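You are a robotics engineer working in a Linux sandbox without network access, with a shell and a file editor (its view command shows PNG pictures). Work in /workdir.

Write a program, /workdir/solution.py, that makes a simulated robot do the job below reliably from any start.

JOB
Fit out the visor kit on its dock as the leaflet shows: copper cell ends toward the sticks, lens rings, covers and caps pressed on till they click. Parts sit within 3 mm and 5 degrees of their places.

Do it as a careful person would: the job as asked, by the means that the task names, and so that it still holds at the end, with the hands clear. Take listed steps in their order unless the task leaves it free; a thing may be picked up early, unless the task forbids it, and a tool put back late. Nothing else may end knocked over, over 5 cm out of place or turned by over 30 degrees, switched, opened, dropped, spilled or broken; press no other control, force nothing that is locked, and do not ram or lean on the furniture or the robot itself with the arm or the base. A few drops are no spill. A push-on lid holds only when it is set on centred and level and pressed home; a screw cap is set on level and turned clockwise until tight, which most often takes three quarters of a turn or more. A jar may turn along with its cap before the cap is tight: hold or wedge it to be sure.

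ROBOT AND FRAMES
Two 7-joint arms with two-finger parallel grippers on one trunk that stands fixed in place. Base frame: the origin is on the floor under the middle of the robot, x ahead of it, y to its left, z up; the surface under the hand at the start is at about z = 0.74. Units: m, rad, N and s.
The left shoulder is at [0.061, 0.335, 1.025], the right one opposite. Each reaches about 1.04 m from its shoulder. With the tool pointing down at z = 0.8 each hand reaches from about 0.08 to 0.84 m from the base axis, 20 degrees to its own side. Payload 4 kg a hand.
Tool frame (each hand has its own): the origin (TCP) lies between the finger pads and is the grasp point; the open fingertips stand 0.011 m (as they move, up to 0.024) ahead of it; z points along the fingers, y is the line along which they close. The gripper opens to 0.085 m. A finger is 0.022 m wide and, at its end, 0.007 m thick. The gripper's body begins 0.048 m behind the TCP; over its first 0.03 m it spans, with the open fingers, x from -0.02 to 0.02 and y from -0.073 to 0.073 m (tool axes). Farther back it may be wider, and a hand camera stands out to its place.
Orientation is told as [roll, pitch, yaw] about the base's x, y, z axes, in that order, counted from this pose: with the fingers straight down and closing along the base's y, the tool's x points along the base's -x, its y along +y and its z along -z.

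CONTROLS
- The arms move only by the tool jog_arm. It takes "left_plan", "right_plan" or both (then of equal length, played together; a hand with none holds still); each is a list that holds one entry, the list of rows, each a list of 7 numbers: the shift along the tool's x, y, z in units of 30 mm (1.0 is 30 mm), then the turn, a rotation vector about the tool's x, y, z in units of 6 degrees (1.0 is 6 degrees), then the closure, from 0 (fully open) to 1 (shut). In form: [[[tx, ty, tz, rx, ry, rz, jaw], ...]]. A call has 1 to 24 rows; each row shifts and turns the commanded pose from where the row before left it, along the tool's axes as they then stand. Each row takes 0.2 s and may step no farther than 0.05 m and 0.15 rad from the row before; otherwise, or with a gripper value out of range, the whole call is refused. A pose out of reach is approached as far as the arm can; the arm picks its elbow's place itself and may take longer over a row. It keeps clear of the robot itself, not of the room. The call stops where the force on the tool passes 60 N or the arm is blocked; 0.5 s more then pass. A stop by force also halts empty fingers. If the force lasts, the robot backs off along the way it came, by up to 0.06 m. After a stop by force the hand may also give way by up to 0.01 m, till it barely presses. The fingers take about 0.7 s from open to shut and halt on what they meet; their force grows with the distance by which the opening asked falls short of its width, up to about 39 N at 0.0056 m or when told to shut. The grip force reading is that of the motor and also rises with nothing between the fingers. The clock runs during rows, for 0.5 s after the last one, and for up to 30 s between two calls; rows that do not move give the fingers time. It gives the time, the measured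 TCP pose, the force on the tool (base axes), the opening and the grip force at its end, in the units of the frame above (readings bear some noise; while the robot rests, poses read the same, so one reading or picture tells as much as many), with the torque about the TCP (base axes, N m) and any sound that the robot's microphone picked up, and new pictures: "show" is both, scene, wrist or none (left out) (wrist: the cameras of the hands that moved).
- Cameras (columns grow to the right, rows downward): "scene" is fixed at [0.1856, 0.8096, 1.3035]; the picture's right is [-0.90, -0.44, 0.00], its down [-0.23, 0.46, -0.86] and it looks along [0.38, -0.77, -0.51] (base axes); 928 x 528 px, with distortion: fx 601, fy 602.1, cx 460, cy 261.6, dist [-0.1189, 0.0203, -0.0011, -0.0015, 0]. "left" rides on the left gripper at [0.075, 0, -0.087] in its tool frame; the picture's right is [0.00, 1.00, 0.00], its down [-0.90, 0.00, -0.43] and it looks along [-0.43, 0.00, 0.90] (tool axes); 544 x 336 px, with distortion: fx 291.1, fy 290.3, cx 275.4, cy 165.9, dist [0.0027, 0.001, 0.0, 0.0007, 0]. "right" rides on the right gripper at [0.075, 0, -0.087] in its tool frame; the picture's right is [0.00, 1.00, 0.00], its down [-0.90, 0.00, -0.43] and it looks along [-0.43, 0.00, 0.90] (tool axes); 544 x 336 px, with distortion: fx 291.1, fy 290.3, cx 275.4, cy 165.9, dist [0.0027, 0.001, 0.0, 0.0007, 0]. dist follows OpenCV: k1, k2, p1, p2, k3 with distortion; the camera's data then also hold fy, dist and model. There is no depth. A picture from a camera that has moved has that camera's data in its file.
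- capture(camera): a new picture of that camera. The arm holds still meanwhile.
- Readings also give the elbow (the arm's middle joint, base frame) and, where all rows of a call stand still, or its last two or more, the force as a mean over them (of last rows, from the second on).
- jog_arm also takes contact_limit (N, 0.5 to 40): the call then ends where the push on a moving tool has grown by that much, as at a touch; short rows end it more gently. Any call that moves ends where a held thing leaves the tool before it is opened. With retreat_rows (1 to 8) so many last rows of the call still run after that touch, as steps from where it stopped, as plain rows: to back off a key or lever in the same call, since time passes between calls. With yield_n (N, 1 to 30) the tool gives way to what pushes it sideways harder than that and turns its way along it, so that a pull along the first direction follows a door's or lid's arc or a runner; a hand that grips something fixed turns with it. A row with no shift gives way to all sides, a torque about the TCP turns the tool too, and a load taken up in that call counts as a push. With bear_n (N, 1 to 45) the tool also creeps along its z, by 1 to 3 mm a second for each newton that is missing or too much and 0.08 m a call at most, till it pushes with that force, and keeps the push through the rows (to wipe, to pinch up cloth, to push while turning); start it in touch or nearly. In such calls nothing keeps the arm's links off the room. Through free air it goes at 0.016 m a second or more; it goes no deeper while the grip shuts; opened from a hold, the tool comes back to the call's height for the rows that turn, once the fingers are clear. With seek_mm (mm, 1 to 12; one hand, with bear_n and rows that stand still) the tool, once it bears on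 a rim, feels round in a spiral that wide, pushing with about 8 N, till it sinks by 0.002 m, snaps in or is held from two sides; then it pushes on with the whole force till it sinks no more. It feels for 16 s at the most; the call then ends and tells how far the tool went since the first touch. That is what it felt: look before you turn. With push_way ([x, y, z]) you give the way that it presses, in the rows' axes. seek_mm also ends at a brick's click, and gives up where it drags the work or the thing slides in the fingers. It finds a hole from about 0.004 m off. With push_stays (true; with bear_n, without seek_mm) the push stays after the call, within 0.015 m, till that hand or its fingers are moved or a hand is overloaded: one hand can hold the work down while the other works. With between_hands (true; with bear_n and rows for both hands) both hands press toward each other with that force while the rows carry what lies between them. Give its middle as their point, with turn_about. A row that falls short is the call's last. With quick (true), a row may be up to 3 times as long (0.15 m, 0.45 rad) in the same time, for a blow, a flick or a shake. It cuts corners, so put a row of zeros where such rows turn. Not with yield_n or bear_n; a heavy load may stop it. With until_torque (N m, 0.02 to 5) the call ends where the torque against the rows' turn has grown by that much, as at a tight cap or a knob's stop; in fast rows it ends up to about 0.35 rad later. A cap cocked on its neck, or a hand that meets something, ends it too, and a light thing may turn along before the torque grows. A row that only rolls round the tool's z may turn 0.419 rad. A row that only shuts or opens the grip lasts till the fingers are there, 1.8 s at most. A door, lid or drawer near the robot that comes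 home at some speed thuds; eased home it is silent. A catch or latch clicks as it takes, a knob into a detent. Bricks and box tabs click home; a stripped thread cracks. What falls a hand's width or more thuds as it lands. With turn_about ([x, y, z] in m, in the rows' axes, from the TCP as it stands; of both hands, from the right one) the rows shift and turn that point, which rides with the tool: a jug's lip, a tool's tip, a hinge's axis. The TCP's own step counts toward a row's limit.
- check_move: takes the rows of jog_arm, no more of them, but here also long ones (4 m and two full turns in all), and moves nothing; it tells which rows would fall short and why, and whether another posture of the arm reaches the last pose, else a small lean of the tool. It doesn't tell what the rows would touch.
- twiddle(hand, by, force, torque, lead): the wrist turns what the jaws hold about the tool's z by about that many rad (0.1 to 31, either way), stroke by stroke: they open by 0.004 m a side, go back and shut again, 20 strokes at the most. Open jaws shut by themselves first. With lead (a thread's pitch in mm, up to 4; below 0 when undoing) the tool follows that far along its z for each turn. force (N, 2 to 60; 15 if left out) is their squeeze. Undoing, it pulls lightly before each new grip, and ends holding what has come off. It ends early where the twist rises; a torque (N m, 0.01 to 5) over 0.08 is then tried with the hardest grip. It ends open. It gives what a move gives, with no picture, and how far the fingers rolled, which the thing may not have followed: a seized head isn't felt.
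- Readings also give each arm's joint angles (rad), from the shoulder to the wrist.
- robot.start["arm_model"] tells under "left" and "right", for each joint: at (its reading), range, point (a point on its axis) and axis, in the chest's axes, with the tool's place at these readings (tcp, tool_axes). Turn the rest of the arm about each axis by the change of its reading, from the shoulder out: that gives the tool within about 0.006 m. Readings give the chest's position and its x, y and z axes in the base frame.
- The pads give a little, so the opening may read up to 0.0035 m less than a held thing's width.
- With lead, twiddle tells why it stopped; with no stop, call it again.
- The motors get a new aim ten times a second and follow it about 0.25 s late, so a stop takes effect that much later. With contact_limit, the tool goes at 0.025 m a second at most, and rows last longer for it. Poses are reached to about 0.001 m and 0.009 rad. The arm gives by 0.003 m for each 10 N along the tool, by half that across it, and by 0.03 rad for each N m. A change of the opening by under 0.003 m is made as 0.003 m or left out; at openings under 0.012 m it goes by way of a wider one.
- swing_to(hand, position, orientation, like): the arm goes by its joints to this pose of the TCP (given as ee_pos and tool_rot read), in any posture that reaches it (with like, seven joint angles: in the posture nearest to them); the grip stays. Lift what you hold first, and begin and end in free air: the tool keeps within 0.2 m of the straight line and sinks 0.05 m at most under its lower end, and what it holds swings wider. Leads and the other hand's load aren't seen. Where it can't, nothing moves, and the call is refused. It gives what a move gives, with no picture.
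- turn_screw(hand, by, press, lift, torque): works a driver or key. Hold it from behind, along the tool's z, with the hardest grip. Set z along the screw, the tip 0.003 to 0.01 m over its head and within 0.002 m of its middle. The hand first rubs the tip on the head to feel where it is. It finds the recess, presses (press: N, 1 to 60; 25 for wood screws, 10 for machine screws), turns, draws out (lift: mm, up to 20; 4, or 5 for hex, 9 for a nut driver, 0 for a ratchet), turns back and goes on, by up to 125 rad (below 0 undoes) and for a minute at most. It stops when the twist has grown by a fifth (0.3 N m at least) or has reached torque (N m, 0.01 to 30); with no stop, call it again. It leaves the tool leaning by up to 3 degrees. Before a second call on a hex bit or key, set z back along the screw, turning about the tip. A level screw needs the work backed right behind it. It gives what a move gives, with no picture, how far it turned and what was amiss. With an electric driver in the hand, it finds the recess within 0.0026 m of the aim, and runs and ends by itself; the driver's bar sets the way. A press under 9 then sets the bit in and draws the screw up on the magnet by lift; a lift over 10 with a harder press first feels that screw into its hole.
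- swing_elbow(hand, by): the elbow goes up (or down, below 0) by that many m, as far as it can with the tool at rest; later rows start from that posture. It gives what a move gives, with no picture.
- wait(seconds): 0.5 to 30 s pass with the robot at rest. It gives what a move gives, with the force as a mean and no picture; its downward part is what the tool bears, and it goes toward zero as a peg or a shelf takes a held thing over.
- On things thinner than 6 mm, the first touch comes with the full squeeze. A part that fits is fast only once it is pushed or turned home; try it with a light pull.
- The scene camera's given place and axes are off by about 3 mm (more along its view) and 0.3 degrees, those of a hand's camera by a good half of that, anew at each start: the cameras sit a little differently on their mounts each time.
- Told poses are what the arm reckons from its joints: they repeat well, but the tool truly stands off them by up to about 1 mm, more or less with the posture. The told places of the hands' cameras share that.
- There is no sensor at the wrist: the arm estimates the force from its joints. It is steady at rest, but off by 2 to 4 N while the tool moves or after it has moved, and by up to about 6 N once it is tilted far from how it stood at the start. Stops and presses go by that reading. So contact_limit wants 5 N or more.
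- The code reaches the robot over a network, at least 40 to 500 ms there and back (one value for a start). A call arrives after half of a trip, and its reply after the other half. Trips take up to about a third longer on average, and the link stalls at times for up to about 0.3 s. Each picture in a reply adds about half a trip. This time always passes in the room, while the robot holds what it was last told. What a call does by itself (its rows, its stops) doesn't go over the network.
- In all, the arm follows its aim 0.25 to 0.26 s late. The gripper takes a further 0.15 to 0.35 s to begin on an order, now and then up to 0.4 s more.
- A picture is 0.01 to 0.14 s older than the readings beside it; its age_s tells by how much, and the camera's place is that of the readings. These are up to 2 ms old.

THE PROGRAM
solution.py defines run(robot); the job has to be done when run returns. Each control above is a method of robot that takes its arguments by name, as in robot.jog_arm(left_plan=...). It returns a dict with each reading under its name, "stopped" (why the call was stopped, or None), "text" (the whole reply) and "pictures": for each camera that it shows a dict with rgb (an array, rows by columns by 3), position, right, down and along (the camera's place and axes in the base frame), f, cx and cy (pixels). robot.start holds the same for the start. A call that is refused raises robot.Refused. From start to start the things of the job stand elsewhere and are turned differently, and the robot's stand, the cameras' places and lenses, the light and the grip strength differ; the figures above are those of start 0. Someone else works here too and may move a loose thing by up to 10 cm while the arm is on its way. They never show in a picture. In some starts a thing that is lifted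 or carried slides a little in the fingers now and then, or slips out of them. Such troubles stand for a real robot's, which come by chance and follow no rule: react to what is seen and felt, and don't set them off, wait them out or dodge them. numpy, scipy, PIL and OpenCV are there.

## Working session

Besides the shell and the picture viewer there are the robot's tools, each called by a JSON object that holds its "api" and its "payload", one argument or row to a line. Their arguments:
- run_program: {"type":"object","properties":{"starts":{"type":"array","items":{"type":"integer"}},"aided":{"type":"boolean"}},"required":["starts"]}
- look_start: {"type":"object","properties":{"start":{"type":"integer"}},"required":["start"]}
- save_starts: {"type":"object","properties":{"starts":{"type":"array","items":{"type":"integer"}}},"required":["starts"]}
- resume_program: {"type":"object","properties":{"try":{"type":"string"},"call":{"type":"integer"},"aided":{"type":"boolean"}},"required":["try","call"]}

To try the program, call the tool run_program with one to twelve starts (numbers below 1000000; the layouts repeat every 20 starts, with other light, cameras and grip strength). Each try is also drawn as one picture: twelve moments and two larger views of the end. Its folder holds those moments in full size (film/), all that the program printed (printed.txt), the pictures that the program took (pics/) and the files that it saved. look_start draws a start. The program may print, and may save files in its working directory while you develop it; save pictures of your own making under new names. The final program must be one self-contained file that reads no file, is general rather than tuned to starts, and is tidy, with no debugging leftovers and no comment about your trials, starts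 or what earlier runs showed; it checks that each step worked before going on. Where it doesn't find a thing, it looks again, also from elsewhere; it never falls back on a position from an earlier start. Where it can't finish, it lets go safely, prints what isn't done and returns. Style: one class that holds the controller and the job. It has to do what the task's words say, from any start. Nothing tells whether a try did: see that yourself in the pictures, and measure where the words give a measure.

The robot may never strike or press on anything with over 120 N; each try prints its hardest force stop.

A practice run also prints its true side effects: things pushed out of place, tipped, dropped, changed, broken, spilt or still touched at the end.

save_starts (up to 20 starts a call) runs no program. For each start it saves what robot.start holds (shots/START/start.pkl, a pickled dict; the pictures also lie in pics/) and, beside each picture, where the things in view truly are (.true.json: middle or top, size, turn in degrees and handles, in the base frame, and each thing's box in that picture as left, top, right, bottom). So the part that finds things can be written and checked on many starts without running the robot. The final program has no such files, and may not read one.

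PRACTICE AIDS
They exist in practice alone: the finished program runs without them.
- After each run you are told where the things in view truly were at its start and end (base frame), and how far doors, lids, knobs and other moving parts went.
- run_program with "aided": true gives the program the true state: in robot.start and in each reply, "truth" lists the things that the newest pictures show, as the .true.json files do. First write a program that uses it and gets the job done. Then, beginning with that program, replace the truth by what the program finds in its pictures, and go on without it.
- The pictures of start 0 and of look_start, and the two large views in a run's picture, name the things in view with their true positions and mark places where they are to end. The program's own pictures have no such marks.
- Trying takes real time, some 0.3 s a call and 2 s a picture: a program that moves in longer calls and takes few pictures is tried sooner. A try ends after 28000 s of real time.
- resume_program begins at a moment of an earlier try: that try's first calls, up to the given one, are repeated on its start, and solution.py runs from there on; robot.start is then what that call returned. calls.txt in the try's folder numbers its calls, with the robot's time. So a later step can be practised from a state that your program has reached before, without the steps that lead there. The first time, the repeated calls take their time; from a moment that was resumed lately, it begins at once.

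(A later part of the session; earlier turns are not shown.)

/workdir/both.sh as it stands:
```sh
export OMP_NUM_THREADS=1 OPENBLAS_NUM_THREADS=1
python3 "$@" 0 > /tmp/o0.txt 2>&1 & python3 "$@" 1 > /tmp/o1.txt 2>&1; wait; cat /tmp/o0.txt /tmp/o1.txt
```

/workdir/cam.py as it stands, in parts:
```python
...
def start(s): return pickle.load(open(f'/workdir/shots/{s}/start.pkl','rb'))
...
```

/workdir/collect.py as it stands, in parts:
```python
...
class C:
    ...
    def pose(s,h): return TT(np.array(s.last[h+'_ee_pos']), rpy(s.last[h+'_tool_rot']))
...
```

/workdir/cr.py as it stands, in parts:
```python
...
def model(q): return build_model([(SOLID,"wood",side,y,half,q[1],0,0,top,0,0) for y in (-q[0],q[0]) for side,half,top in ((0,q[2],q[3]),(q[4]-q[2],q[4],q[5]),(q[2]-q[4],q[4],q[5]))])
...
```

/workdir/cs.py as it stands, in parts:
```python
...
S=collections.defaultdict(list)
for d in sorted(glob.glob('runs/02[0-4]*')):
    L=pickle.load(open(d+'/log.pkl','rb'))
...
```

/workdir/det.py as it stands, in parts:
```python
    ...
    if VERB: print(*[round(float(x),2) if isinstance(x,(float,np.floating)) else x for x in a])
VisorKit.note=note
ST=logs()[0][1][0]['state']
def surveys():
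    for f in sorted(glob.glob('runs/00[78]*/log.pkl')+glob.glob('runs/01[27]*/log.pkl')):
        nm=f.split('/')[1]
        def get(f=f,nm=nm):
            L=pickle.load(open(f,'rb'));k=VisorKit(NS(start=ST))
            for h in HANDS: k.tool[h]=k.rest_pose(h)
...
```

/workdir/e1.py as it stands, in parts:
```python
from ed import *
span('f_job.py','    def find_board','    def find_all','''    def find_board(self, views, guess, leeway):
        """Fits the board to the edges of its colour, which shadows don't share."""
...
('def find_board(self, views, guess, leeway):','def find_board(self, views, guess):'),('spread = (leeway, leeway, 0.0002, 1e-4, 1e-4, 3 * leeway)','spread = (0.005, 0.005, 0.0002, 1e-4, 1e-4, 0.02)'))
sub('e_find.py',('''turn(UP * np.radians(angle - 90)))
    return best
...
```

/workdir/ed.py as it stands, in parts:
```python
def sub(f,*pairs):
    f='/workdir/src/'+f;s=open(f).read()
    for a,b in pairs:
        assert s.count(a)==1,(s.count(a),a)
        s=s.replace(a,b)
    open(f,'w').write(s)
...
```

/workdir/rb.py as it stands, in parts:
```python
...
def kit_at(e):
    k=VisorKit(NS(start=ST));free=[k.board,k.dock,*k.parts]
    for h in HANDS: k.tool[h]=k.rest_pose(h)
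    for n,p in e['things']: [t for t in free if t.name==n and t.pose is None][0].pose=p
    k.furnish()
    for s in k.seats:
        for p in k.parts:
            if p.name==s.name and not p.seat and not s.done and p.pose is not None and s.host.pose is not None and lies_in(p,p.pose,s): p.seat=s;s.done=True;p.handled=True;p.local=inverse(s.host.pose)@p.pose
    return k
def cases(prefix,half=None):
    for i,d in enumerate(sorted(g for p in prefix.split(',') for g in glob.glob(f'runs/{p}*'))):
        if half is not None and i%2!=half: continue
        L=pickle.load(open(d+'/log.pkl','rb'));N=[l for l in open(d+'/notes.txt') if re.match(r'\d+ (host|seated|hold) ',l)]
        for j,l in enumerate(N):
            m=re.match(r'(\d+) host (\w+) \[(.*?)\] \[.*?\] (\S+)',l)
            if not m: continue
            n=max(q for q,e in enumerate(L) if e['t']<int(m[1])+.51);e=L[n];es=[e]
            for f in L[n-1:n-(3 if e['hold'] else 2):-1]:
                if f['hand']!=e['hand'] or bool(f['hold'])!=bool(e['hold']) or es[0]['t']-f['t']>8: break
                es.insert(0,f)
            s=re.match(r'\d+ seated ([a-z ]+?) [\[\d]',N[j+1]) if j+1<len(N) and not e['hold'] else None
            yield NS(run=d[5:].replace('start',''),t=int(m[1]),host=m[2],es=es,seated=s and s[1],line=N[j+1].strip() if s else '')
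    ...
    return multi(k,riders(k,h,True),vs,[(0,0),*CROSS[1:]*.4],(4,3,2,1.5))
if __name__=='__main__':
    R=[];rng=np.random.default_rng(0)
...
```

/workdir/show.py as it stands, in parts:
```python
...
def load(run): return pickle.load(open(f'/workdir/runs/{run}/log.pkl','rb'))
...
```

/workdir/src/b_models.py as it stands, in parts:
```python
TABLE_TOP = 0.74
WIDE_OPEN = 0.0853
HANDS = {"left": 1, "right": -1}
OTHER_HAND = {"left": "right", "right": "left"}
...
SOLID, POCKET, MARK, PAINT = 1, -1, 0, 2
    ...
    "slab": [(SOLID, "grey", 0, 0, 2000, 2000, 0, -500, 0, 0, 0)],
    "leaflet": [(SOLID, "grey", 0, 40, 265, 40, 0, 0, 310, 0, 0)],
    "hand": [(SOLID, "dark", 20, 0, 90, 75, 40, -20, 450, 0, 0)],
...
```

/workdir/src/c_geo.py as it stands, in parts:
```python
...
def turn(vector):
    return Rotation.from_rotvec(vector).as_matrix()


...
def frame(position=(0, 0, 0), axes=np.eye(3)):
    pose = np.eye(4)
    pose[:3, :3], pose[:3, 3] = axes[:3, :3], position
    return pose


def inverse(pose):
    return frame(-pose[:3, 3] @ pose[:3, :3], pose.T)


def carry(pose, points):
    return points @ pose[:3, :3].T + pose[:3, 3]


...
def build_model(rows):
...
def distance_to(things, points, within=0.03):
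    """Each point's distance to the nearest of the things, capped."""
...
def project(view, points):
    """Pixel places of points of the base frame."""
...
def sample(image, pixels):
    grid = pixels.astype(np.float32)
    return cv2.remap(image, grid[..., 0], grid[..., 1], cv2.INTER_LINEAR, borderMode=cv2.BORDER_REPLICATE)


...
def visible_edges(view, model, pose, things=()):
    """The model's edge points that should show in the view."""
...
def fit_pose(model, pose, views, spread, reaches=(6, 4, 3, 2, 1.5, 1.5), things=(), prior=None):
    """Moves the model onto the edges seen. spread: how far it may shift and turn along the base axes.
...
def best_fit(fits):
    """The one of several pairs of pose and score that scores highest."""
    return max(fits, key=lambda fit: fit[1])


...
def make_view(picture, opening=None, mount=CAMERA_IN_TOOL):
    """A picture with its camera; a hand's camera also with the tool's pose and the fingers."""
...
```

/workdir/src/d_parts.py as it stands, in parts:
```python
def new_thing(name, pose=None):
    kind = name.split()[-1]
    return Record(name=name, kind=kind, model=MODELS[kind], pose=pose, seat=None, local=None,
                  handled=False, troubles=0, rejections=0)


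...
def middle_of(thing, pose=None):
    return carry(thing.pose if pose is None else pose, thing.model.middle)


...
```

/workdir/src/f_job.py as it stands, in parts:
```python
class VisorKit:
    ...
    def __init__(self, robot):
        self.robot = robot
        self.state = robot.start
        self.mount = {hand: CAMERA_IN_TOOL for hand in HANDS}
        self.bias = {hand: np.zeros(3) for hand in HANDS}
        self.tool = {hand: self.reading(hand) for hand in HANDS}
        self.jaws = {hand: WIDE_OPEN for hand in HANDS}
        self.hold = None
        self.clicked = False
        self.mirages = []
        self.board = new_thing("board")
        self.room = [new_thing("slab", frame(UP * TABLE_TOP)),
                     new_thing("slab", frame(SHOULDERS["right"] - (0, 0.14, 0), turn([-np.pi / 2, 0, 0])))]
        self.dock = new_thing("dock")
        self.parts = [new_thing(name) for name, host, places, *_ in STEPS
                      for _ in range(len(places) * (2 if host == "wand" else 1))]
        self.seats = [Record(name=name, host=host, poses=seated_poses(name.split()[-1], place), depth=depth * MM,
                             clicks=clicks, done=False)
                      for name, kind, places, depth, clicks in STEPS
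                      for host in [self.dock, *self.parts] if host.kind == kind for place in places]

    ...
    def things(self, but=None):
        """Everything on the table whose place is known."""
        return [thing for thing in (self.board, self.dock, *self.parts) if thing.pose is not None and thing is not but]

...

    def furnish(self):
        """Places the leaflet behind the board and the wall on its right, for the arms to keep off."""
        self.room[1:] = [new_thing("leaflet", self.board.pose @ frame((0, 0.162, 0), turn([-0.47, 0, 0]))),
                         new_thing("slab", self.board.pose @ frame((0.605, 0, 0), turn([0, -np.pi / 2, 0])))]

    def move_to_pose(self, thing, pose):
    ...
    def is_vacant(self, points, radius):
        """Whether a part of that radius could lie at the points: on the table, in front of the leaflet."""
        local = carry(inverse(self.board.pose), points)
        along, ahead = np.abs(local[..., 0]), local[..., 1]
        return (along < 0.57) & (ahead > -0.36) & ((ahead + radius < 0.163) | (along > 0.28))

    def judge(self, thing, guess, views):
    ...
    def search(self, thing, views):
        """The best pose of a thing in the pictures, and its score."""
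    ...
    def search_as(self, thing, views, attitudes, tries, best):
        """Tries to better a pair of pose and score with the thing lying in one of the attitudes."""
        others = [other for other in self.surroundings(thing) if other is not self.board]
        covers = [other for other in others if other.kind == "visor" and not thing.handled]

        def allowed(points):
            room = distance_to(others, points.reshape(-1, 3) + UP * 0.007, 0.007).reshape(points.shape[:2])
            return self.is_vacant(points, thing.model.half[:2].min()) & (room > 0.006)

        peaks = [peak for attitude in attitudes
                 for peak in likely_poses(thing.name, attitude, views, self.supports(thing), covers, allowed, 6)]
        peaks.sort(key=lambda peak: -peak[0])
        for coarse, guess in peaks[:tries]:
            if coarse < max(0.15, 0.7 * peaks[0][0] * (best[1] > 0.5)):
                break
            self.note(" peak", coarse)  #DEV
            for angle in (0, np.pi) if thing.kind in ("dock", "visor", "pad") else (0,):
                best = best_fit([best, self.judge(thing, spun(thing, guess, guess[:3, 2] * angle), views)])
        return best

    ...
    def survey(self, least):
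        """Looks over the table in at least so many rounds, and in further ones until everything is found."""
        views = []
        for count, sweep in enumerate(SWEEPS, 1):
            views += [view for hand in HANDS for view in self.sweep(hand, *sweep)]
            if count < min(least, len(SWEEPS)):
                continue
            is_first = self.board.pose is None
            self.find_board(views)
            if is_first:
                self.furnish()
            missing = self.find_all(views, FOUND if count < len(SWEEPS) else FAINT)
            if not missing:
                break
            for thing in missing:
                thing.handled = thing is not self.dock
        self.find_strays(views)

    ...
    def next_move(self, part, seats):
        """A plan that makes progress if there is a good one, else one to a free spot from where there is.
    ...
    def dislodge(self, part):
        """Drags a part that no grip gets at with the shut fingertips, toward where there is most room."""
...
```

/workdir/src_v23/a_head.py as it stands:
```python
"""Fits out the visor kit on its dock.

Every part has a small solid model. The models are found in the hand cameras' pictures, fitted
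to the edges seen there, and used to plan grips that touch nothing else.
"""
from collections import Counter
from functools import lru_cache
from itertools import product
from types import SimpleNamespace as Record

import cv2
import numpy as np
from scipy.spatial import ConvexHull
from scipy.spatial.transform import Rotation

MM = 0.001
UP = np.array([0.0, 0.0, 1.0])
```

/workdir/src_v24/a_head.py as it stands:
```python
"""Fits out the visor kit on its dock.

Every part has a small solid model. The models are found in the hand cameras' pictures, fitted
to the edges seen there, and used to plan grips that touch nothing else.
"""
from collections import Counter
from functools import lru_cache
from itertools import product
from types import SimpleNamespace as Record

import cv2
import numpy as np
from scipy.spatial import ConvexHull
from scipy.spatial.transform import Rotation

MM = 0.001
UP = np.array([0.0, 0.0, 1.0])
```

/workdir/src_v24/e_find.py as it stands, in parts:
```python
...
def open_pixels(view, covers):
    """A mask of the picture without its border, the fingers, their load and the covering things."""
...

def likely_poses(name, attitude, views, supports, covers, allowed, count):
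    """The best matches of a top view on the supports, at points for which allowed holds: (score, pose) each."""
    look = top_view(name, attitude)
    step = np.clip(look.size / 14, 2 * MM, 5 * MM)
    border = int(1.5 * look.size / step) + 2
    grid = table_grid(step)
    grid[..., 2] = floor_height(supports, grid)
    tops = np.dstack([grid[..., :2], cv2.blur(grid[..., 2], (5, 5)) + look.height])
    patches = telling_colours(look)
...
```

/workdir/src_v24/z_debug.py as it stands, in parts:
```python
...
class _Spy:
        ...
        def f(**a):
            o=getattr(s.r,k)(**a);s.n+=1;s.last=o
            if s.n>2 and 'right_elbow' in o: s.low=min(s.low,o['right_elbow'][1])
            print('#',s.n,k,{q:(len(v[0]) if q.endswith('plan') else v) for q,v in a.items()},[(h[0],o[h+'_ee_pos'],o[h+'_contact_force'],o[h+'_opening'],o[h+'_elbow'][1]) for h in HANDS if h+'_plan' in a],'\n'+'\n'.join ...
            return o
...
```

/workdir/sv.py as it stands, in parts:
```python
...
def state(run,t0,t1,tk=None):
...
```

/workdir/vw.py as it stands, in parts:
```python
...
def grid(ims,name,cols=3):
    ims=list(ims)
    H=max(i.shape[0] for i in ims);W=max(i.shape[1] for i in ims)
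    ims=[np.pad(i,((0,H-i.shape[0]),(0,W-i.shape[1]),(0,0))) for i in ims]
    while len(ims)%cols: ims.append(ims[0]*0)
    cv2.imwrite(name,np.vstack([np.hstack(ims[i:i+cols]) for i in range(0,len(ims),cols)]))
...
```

```bash
cd /workdir && cat > lb.py <<'E'
"""leaflet fit benchmark"""
from rb import *
G=pickle.load(open('leaflets.pkl','rb'))
SHEET=build_model([(SOLID,"grey",0,0.3,210,0.3,0,0,297,0,0)])
def fit(k,vs):
    fits=[]
    for x,yaw in product(np.arange(-50,51,12.5)*MM,(-.04,0,.04)):
        g=k.board.pose@frame((x,0.178,0.001),turn(UP*yaw)@turn([-.47,0,0]))
        fits.append(fit_pose(SHEET,g,vs,(.01,.01,1e-5,1e-5,1e-5,.05),(8,6,4,3,2,1.5),k.things()))
    return fits
if __name__=='__main__':
  ims=[]
  for i,d in enumerate(sorted(glob.glob('runs/02[0-4]*'))):
    if i%2!=int(sys.argv[1]): continue
    L=pickle.load(open(d+'/log.pkl','rb'));k=kit_at(L[9]);vs=[make_view(e['pic'],e['opening'],[x for x in L if x['hand']==e['hand']][-1]['mount']) for e in L[:8]]
    l,b=G[int(re.search(r'start(\d+)',d)[1])%20];T=frame((*l['centre'][:2],.74),turn(UP*np.radians(l['yaw'])))@frame((0,-.0965,0))
    t0=time.time();fits=fit(k,vs);p,s=best_fit(fits);e=inverse(T)@p
    second=max([q for f,q in fits if np.linalg.norm(f[:3,3]-p[:3,3])>.006]+[0])
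    print(d[5:].replace('start',''),(e[:2,3]*1000).round(),round(np.degrees(np.arctan2(e[1,0],e[0,0])),1),'%.2f %.2f %.0fs'%(s,second,time.time()-t0),flush=True)
    if len(ims)<6 and sys.argv[1]=='0':
        for v in (vs[1],vs[6]):
            im=np.ascontiguousarray(v.image[:168,:,::-1].clip(0,255).astype(np.uint8))
            for u in project(v,carry(p,visible_edges(v,SHEET,p,k.things())[:,:3])): cv2.circle(im,tuple(np.rint(u).astype(int)),0,(0,0,255),1)
            ims.append(cv2.resize(im,None,fx=1.5,fy=1.5))
  if ims: grid(ims,'v/a.png',2)
E
time bash both.sh lb.py | paste - -
```

```text
020_43 [8. 1.] -0.3 0.53 0.49 2s	020_48 [-3.  2.] 2.2 0.48 0.33 2s
020_52 [-15.  -0.] -0.2 0.58 0.54 1s	020_57 [ 7. -1.] -0.7 0.58 0.51 1s
021_61 [-0.  4.] 0.3 0.91 0.89 1s	021_65 [-10.  -0.] 1.0 0.53 0.49 2s
021_72 [-1.  2.] -0.3 0.81 0.64 1s	021_77 [0. 0.] 1.2 0.62 0.56 1s
022_81 [-0.  3.] 0.5 1.00 0.98 1s	022_86 [-1. -2.] 0.4 0.63 0.61 1s
022_91 [-23.  -4.] 0.1 0.57 0.55 1s	023_104 [-2.  3.] 0.6 0.62 0.61 1s
023_106 [-14.   2.] 0.3 0.65 0.55 1s	023_109 [8. 1.] 0.3 0.55 0.44 1s
024_200 [1. 4.] 0.5 0.53 0.50 1s	024_202 [-2.  3.] -0.3 0.70 0.60 1s
024_204 [0. 2.] -0.2 0.98 0.96 1s	024_206 [-22.  -2.] 0.1 0.49 0.46 2s
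024_208 [-5.  3.] 2.6 0.41 0.39 1s	020_47 [1. 3.] -0.1 0.71 0.61 2s
020_50 [-8. -3.] 0.2 0.65 0.63 1s	020_54 [-15.   2.] -0.4 0.50 0.49 1s
020_58 [-0.  2.] 0.1 0.68 0.66 1s	021_63 [0. 2.] -0.3 0.70 0.57 1s
021_68 [9. 3.] -0.5 0.58 0.50 1s	021_76 [-0.  1.] 0.0 0.72 0.70 1s
021_78 [-0.  2.] 0.1 0.74 0.61 1s	022_84 [-40.   3.] 0.0 0.91 0.88 1s
022_89 [9. 2.] -0.4 0.64 0.60 1s	022_93 [-3.  3.] -0.1 0.62 0.62 1s
023_105 [ 0. -1.] 0.0 0.68 0.57 1s	023_108 [ 1. -1.] 0.5 0.49 0.46 1s
023_111 [ 9. -3.] 0.2 0.54 0.50 1s	024_201 [-1.  3.] 0.5 1.00 0.99 1s
024_203 [1. 2.] -0.1 0.80 0.71 1s	024_205 [-0. -2.] 0.3 0.58 0.53 1s
024_207 [-0.  3.] -0.1 0.65 0.60 1s	024_209 [-1.  3.] -0.3 0.63 0.54 2s
real	0m30.902s
user	0m58.201s
sys	0m1.783s
```

View /workdir/v/a.png

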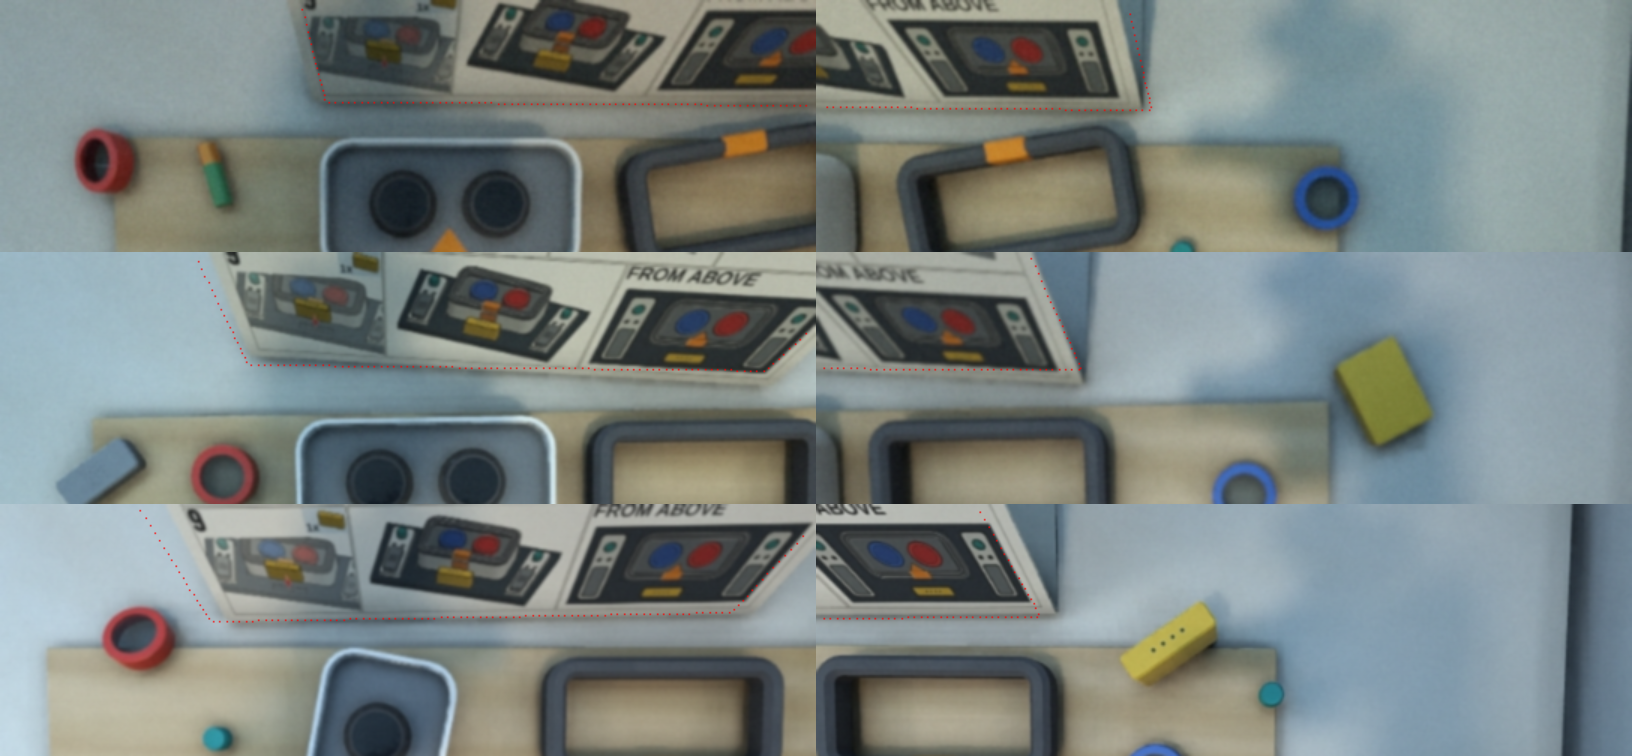

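```bash
cd /workdir && python3 - <<'E'
s=open('lb.py').read()
s=s.replace("    fits=[]\n","    fits=[];vs=[Record(**{**vars(v),'image':100+200*v.shades[...,:2]}) for v in vs]\n")
s=s.replace("def fit(k,vs)","E=SHEET.edges;SHEET.edges=E[(np.abs(E[:,0])>.2)|(np.arange(len(E))%3==0)]\ndef fit(k,vs)")
s=s.replace("im=np.ascontiguousarray(v.image[:168,:,::-1].clip(0,255).astype(np.uint8))","im=np.ascontiguousarray(np.dstack([128+500*v.shades[:168,:,1],128+0*v.shades[:168,:,1],180+500*v.shades[:168,:,0]]).clip(0,255).astype(np.uint8))")
open('lb.py','w').write(s)
E
time bash both.sh lb.py | paste - -
```

```text
020_43 [-2.  9.] 2.0 0.23 0.13 1s	020_48 [-2.  5.] 2.1 0.21 0.20 1s
020_52 [-23.  13.] -0.4 0.24 0.21 1s	020_57 [1. 1.] 0.8 0.19 0.10 1s
021_61 [-2. 12.] 2.5 0.25 0.23 1s	021_65 [-5. -6.] 6.4 0.17 0.12 1s
021_72 [-41.   0.] -0.1 0.29 0.28 1s	021_77 [0. 1.] 0.5 0.20 0.19 1s
022_81 [-0. 10.] 3.1 0.32 0.31 1s	022_86 [0. 2.] 0.2 0.31 0.26 1s
022_91 [-16. -13.] 3.1 0.15 0.14 1s	023_104 [ 0. -0.] 0.2 0.28 0.17 1s
023_106 [2. 2.] 0.3 0.46 0.43 1s	023_109 [-7.  5.] 3.2 0.19 0.17 1s
024_200 [ 3. 11.] 3.1 0.27 0.26 1s	024_202 [-5. 11.] 1.2 0.20 0.19 1s
024_204 [ 2. -0.] 0.1 0.18 0.13 1s	024_206 [2. 2.] 0.6 0.29 0.26 1s
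024_208 [-9.  2.] 5.5 0.17 0.11 1s	020_47 [-27.  13.] -0.2 0.29 0.15 1s
020_50 [1. 1.] 0.2 0.24 0.20 1s	020_54 [2. 0.] 0.8 0.23 0.23 1s
020_58 [-1.  9.] 2.1 0.25 0.23 1s	021_63 [1. 1.] -0.1 0.25 0.20 1s
021_68 [-0.  2.] -0.4 0.29 0.25 1s	021_76 [-0.  9.] 1.9 0.21 0.18 1s
021_78 [0. 8.] 2.5 0.23 0.23 1s	022_84 [ 0. -1.] 0.1 0.32 0.25 1s
022_89 [-21.  12.] 0.1 0.22 0.18 1s	022_93 [-2. 10.] 2.6 0.29 0.21 1s
023_105 [1. 1.] 0.1 0.25 0.24 1s	023_108 [-4.  9.] 1.4 0.15 0.15 1s
023_111 [0. 1.] 0.6 0.28 0.20 1s	024_201 [-2. 12.] 3.1 0.33 0.15 1s
024_203 [1. 2.] -0.0 0.41 0.27 1s	024_205 [0. 0.] 0.4 0.19 0.16 1s
024_207 [-17.   0.] 0.1 0.07 0.06 1s	024_209 [-1. 10.] 2.2 0.27 0.24 1s
real	0m24.908s
user	0m45.170s
sys	0m1.901s
```

View /workdir/v/a.png

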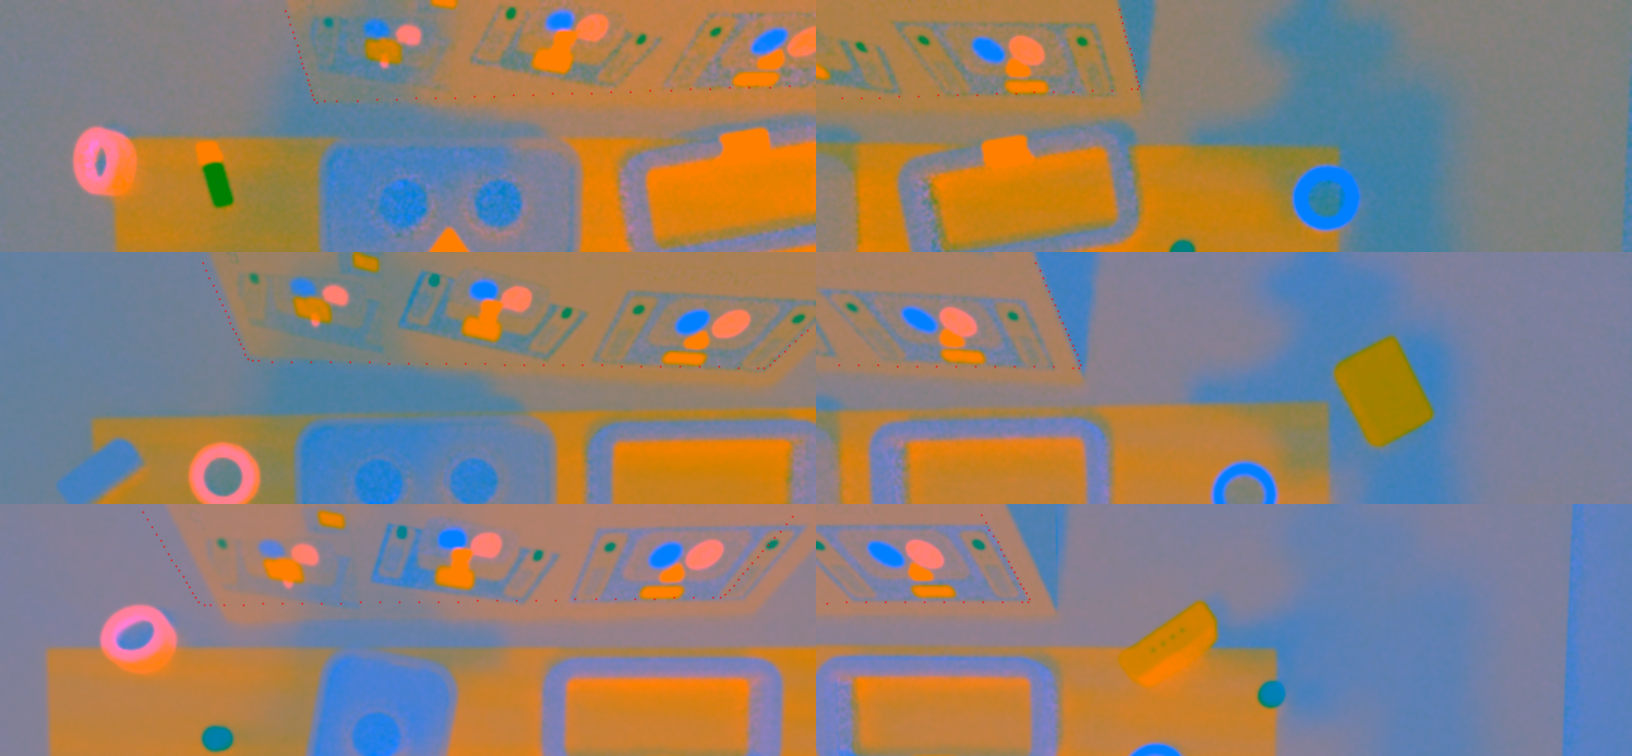

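```bash
cd /workdir && python3 - <<'E'
from ed import *
sub('e_find.py',('''def likely_poses(''','''def find_leaflet(board, views):
    """The pose behind the board in which the leaflet's outline has warm paper inside it and cooler table outside."""
    half, heights = LEAFLET_WIDTH / 2, np.linspace(0.008, 0.1, 16)
    rims = np.array([[(side * (half + out), 0, z) for side in (1, -1) for z in heights]
                     + [(x, 0, -out) for x in np.linspace(-0.9, 0.9, 16) * half] for out in (-3 * MM, 3 * MM)])
    places = product(np.arange(-70, 71, 2) * MM, np.arange(166, 192, 3) * MM, np.radians(np.arange(-6, 7)))
    poses = [board.pose @ frame((x, y, 0), turn(UP * yaw) @ turn([-LEAFLET_LEAN, 0, 0])) for x, y, yaw in places]
    inner, outer = np.stack([carry(pose, rims) for pose in poses], axis=1)
    contrast = np.zeros(len(poses))
    for view in views:
        warmth, shown = view.shades[..., 0] - view.shades[..., 1], open_pixels(view, [])
        inside, outside = project(view, inner), project(view, outer)
        contrast += (np.clip(sample(warmth, inside) - sample(warmth, outside), -0.1, 0.1) * sample(shown, inside)).sum(axis=1)
    return poses[contrast.argmax()]


def likely_poses('''))
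sub('a_head.py',("WIDE_OPEN = 0.0853\n","LEAFLET_WIDTH, LEAFLET_LEAN = 0.42, 0.47\nWIDE_OPEN = 0.0853\n"))
E
cat > lb.py <<'E'
"""leaflet fit benchmark"""
from rb import *
G=pickle.load(open('leaflets.pkl','rb'));out=[]
for i,d in enumerate(sorted(glob.glob('runs/01[7]*')+glob.glob('runs/02[0-4]*'))):
    if i%2!=int(sys.argv[1]): continue
    L=pickle.load(open(d+'/log.pkl','rb'));k=kit_at(L[9]);vs=[make_view(e['pic'],e['opening'],[x for x in L if x['hand']==e['hand']][-1]['mount']) for e in L[:8]]
    l,b=G[int(re.search(r'start(\d+)',d)[1])%20];T=frame((*l['centre'][:2],.74),turn(UP*np.radians(l['yaw'])))@frame((0,-.0965,0))
    t0=time.time();p=find_leaflet(k.board,vs);e=inverse(T)@p
    out.append('%s %d %d %.1f'%(d[14:],*(e[:2,3]*1000).round(),np.degrees(np.arctan2(e[1,0],e[0,0]))))
print(' | '.join(out),time.time()-t0)
E
time bash both.sh lb.py
```

```text
Traceback (most recent call last):
  File "/workdir/lb.py", line 8, in <module>
    t0=time.time();p=find_leaflet(k.board,vs);e=inverse(T)@p
                     ~~~~~~~~~~~~^^^^^^^^^^^^
  File "/workdir/src/e_find.py", line 109, in find_leaflet
    half, heights = LEAFLET_WIDTH / 2, np.linspace(0.008, 0.1, 16)
                    ^^^^^^^^^^^^^
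NameError: name 'LEAFLET_WIDTH' is not defined
Traceback (most recent call last):
  File "/workdir/lb.py", line 8, in <module>
    t0=time.time();p=find_leaflet(k.board,vs);e=inverse(T)@p
                     ~~~~~~~~~~~~^^^^^^^^^^^^
  File "/workdir/src/e_find.py", line 109, in find_leaflet
    half, heights = LEAFLET_WIDTH / 2, np.linspace(0.008, 0.1, 16)
                    ^^^^^^^^^^^^^
NameError: name 'LEAFLET_WIDTH' is not definedTraceback (most recent call last):
  File "<stdin>", line 19, in <module>
  File "/workdir/ed.py", line 4, in sub
    assert s.count(a)==1,(s.count(a),a)
           ^^^^^^^^^^^^^
AssertionError: (0, 'WIDE_OPEN = 0.0853\n')

real	0m1.148s
user	0m1.063s
sys	0m0.636s
```

```bash
cd /workdir && python3 - <<'E'
from ed import *
sub('b_models.py',("WIDE_OPEN = 0.0853\n","LEAFLET_WIDTH, LEAFLET_LEAN = 0.42, 0.47\nWIDE_OPEN = 0.0853\n"))
E
time bash both.sh lb.py
```

```text
23 -1 -1 -0.1 | 28 -1 0 -0.5 | 32 0 1 -0.1 | 36 -1 1 -0.2 | 43 0 -1 -0.2 | 48 1 0 -0.2 | 52 0 -3 0.1 | 57 0 1 0.6 | 61 0 2 0.5 | 65 0 -1 0.4 | 72 0 1 0.0 | 77 -2 2 0.5 | 81 2 0 0.6 | 86 1 0 0.0 | 91 1 -3 -0.0 | 104 1 -2 0.1 | 106 0 0 0.0 | 109 -1 -3 -0.8 | 200 1 1 0.1 | 202 -2 0 0.3 | 204 -1 -3 -0.3 | 206 0 0 0.1 | 208 -1 -2 -0.4 0.5397317409515381
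25 1 -1 0.4 | 30 -45 39 -1.7 | 34 0 -2 0.1 | 38 2 0 1.1 | 47 2 0 -0.9 | 50 1 -1 -0.0 | 54 -1 -1 -0.2 | 58 1 0 1.0 | 63 1 -1 -0.2 | 68 1 2 -0.3 | 76 0 -1 0.1 | 78 0 -1 0.1 | 84 -1 -2 -0.1 | 89 -3 -2 -1.2 | 93 -1 -3 -0.3 | 105 1 0 0.3 | 108 -2 1 -0.4 | 111 -1 0 0.3 | 201 -1 0 -0.3 | 203 2 -1 -0.0 | 205 2 0 0.4 | 207 1 0 0.1 | 209 -1 1 -0.1 0.5819108486175537
real	0m16.315s
user	0m28.122s
sys	0m2.089s
```

```bash
cd /workdir && python3 - <<'E'
from ed import *
sub('b_models.py',('''(SOLID, "grey", 0, 40, 265, 40, 0, 0, 310, 0, 0)''','''(SOLID, "grey", 0, 71, 215, 80, 0, -5, 305, 0, 0)'''))
sub('f_job.py',('''    def furnish(self):
        """Places the leaflet behind the board and the wall on its right, for the arms to keep off."""
        self.room[1:] = [new_thing("leaflet", self.board.pose @ frame((0, 0.162, 0), turn([-0.47, 0, 0]))),
                         new_thing("slab", self.board.pose @ frame((0.605, 0, 0), turn([0, -np.pi / 2, 0])))]
''','''    def furnish(self, views):
        """Places the leaflet behind the board and the wall on its right, for the arms to keep off."""
        self.leaflet.pose = find_leaflet(self.board, views)
        wall = new_thing("slab", self.board.pose @ frame((0.605, 0, 0), turn([0, -np.pi / 2, 0])))
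        self.room[1:] = [self.leaflet, wall]
'''),
("                self.furnish()","                self.furnish(views)"),
('''        self.board = new_thing("board")
''','''        self.board, self.leaflet = new_thing("board"), new_thing("leaflet")
'''),
('''        """Whether a part of that radius could lie at the points: on the table, in front of the leaflet."""
        local = carry(inverse(self.board.pose), points)
        along, ahead = np.abs(local[..., 0]), local[..., 1]
        return (along < 0.57) & (ahead > -0.36) & ((ahead + radius < 0.163) | (along > 0.28))
''','''        """Whether a part of that radius could lie at the points: on the table, clear of the leaflet."""
        local, by_leaflet = (carry(inverse(thing.pose), points) for thing in (self.board, self.leaflet))
        is_clear = (by_leaflet[..., 1] < -radius / 2) | (np.abs(by_leaflet[..., 0]) > (LEAFLET_WIDTH + radius) / 2)
        return (np.abs(local[..., 0]) < 0.57) & (local[..., 1] > -0.36) & is_clear
'''),
('''        covers = [other for other in others if other.kind == "visor" and not thing.handled]
''','''        covers = [self.leaflet, *(other for other in others if other.kind == "visor" and not thing.handled)]
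'''))
import re
for f in ('rb.py','sv.py','sim.py'):
    s=open(f).read().replace("k.furnish()","furnish(k)");open(f,'w').write(s)
s=open('det.py').read()
s=s.replace("VisorKit.note=note\n","""VisorKit.note=note
_LF=pickle.load(open('leaflets.pkl','rb'))
def furnish(k):
    l,b=min(_LF.values(),key=lambda lb:np.linalg.norm(lb[1]['centre'][:2]-k.board.pose[:2,3]))
    k.leaflet.pose=frame((*l['centre'][:2],.74),turn(UP*np.radians(l['yaw'])))@frame((0,-.0965,0),turn([-.47,0,0]))
    k.room[1:]=[k.leaflet,new_thing("slab",k.board.pose@frame((0.605,0,0),turn([0,-np.pi/2,0])))]
""");open('det.py','w').write(s)
E
sed -n 30,60p det.py
cat > t.py <<'E'
from sv import *
k,vs,es=state('024_209',320,349,300);L=load('024_start209')
k.furnish([make_view(e['pic'],e['opening'],[x for x in L if x['hand']==e['hand']][-1]['mount']) for e in L[:8]])
th=max([p for p in k.parts if p.name=='cell'],key=lambda p:p.pose[1,3]);th.pose=None
t0=time.time();pose,sc=k.search(th,vs);print(sc,middle_of(th,pose),time.time()-t0)
th.pose=pose;pickle.dump(pose,open('/tmp/cell.pkl','wb'))
print('gap',distance_to([k.leaflet],carry(pose,th.model.edges[:,:3])).min())
seats=[s for s in k.seats if s.name=='cell'];
for s in k.seats:
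    if s.name=='wand':
        w=[p for p in k.parts if p.name=='wand' and not p.seat][0];w.seat=s;w.pose=s.host.pose@s.poses[0];s.done=True
t0=time.time();p=k.next_move(th,seats);print(p and (p.cost,p.hand,bool(p.seat)),time.time()-t0)
k.reach_over=lambda *a:None;k.line=lambda *a,**o:'';k.rise=lambda *a:None
k.dislodge(th)
E
python3 t.py | tail -8
```

```text
        if th.pose is None: out.append(f'!{th.name} none');continue
        t=min([t for t in T if NAME[t['name']]==th.name],key=lambda t:np.linalg.norm(t['centre']-middle_of(th)))
        d=(middle_of(th)-t['centre'])/MM;P=th.pose[:3,:3]@(turn([np.pi/2,0,0]) if th.kind=='cell' else np.eye(3))
        tl=np.degrees(tilt_of(P[:,2]));yaw=np.degrees(np.arctan2(-P[0,1],P[1,1]));per={'cover':180,'pack':180,'cell':180 if t['tilt']>90 else 360}.get(th.kind,360)
        dy=0 if th.kind in('cap','ring') else (yaw-t['yaw']+per/2)%per-per/2
        bad=np.linalg.norm(d)>3.3 or abs(dy)>3 or (abs(tl-t['tilt'])>3 and th.kind!='cell') or sc<.4 and th is not k.board
        if bad: out.append('%s %.2f d%s yaw%.0f tilt %.0f/%d'%(th.name,sc,np.round(d).astype(int),dy,tl,t['tilt']))
    return out
if __name__=='__main__':
  for i,(nm,get) in enumerate(surveys()):
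    if (sys.argv[1] in('0','1') and i%2==int(sys.argv[1])) or nm in sys.argv[1:]:
        k,vs,T=get();t0=time.time();SC.clear();k.find_board(vs);k.find_all(vs,FOUND);print(nm,round(time.time()-t0),'; '.join(compare(k,T)),flush=True)
   refine cell 0.56 [np.float32(0.7), np.float32(0.7)] 1.53 [ 0.37 -1.1   4.98]
  cand cell 0.7 0.41 [872.96 172.51 746.95] [ 0. -1.  0.]
   refine cell 0.7 [np.float32(0.7), np.float32(0.69)] 1.44 [-0.13  0.01  0.24]
  cand cell 0.7 0.41 [872.95 172.51 746.96] [ 0. -1.  0.]
0.41464931280882894 [0.87 0.17 0.75] 4.771937131881714
gap -0.0031773213318514737
None 2.1738264560699463
DRAG cell inf left [-0.    0.04  0.  ] [0.89 0.18 0.78]
```

```bash
cd /workdir && ls && wc -l src/*.py
```

```text
ba.py
bd.py
both.sh
build.py
c1.py
cache.py
cache0.pkl
cache1.pkl
cam.py
cb.py
cc.py
cf.py
cf2.py
close.py
collect.py
colours.pkl
cr.py
cr2.py
cs.py
det.py
dims.py
dk.py
dv.py
e1.py
e2.py
ed.py
fb.py
fp.py
hb.py
hb2.py
hb3.py
hb4.py
hs.py
ib.py
ib2.py
kb.py
kin.py
lb.py
leaflets.pkl
lib.py
ls_.py
mounts.pkl
ms.py
offline.py
pics
poses.pkl
rb.py
rb2.py
resume.py
runs
shots
show.py
sim.py
solution.py
sq.py
src
src_v17
src_v20
src_v21
src_v23
src_v24
st.py
start0
sv.py
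t.py
t2.py
tab.py
tr.py
v
vw.py
x1.py
x2.py
x3.py
x4.py
    17 src/a_head.py
   138 src/b_models.py
   352 src/c_geo.py
   118 src/d_parts.py
   216 src/e_find.py
   986 src/f_job.py
    17 src/r_state.py
    27 src/z_aided.py
    30 src/z_debug.py
  1901 total
```

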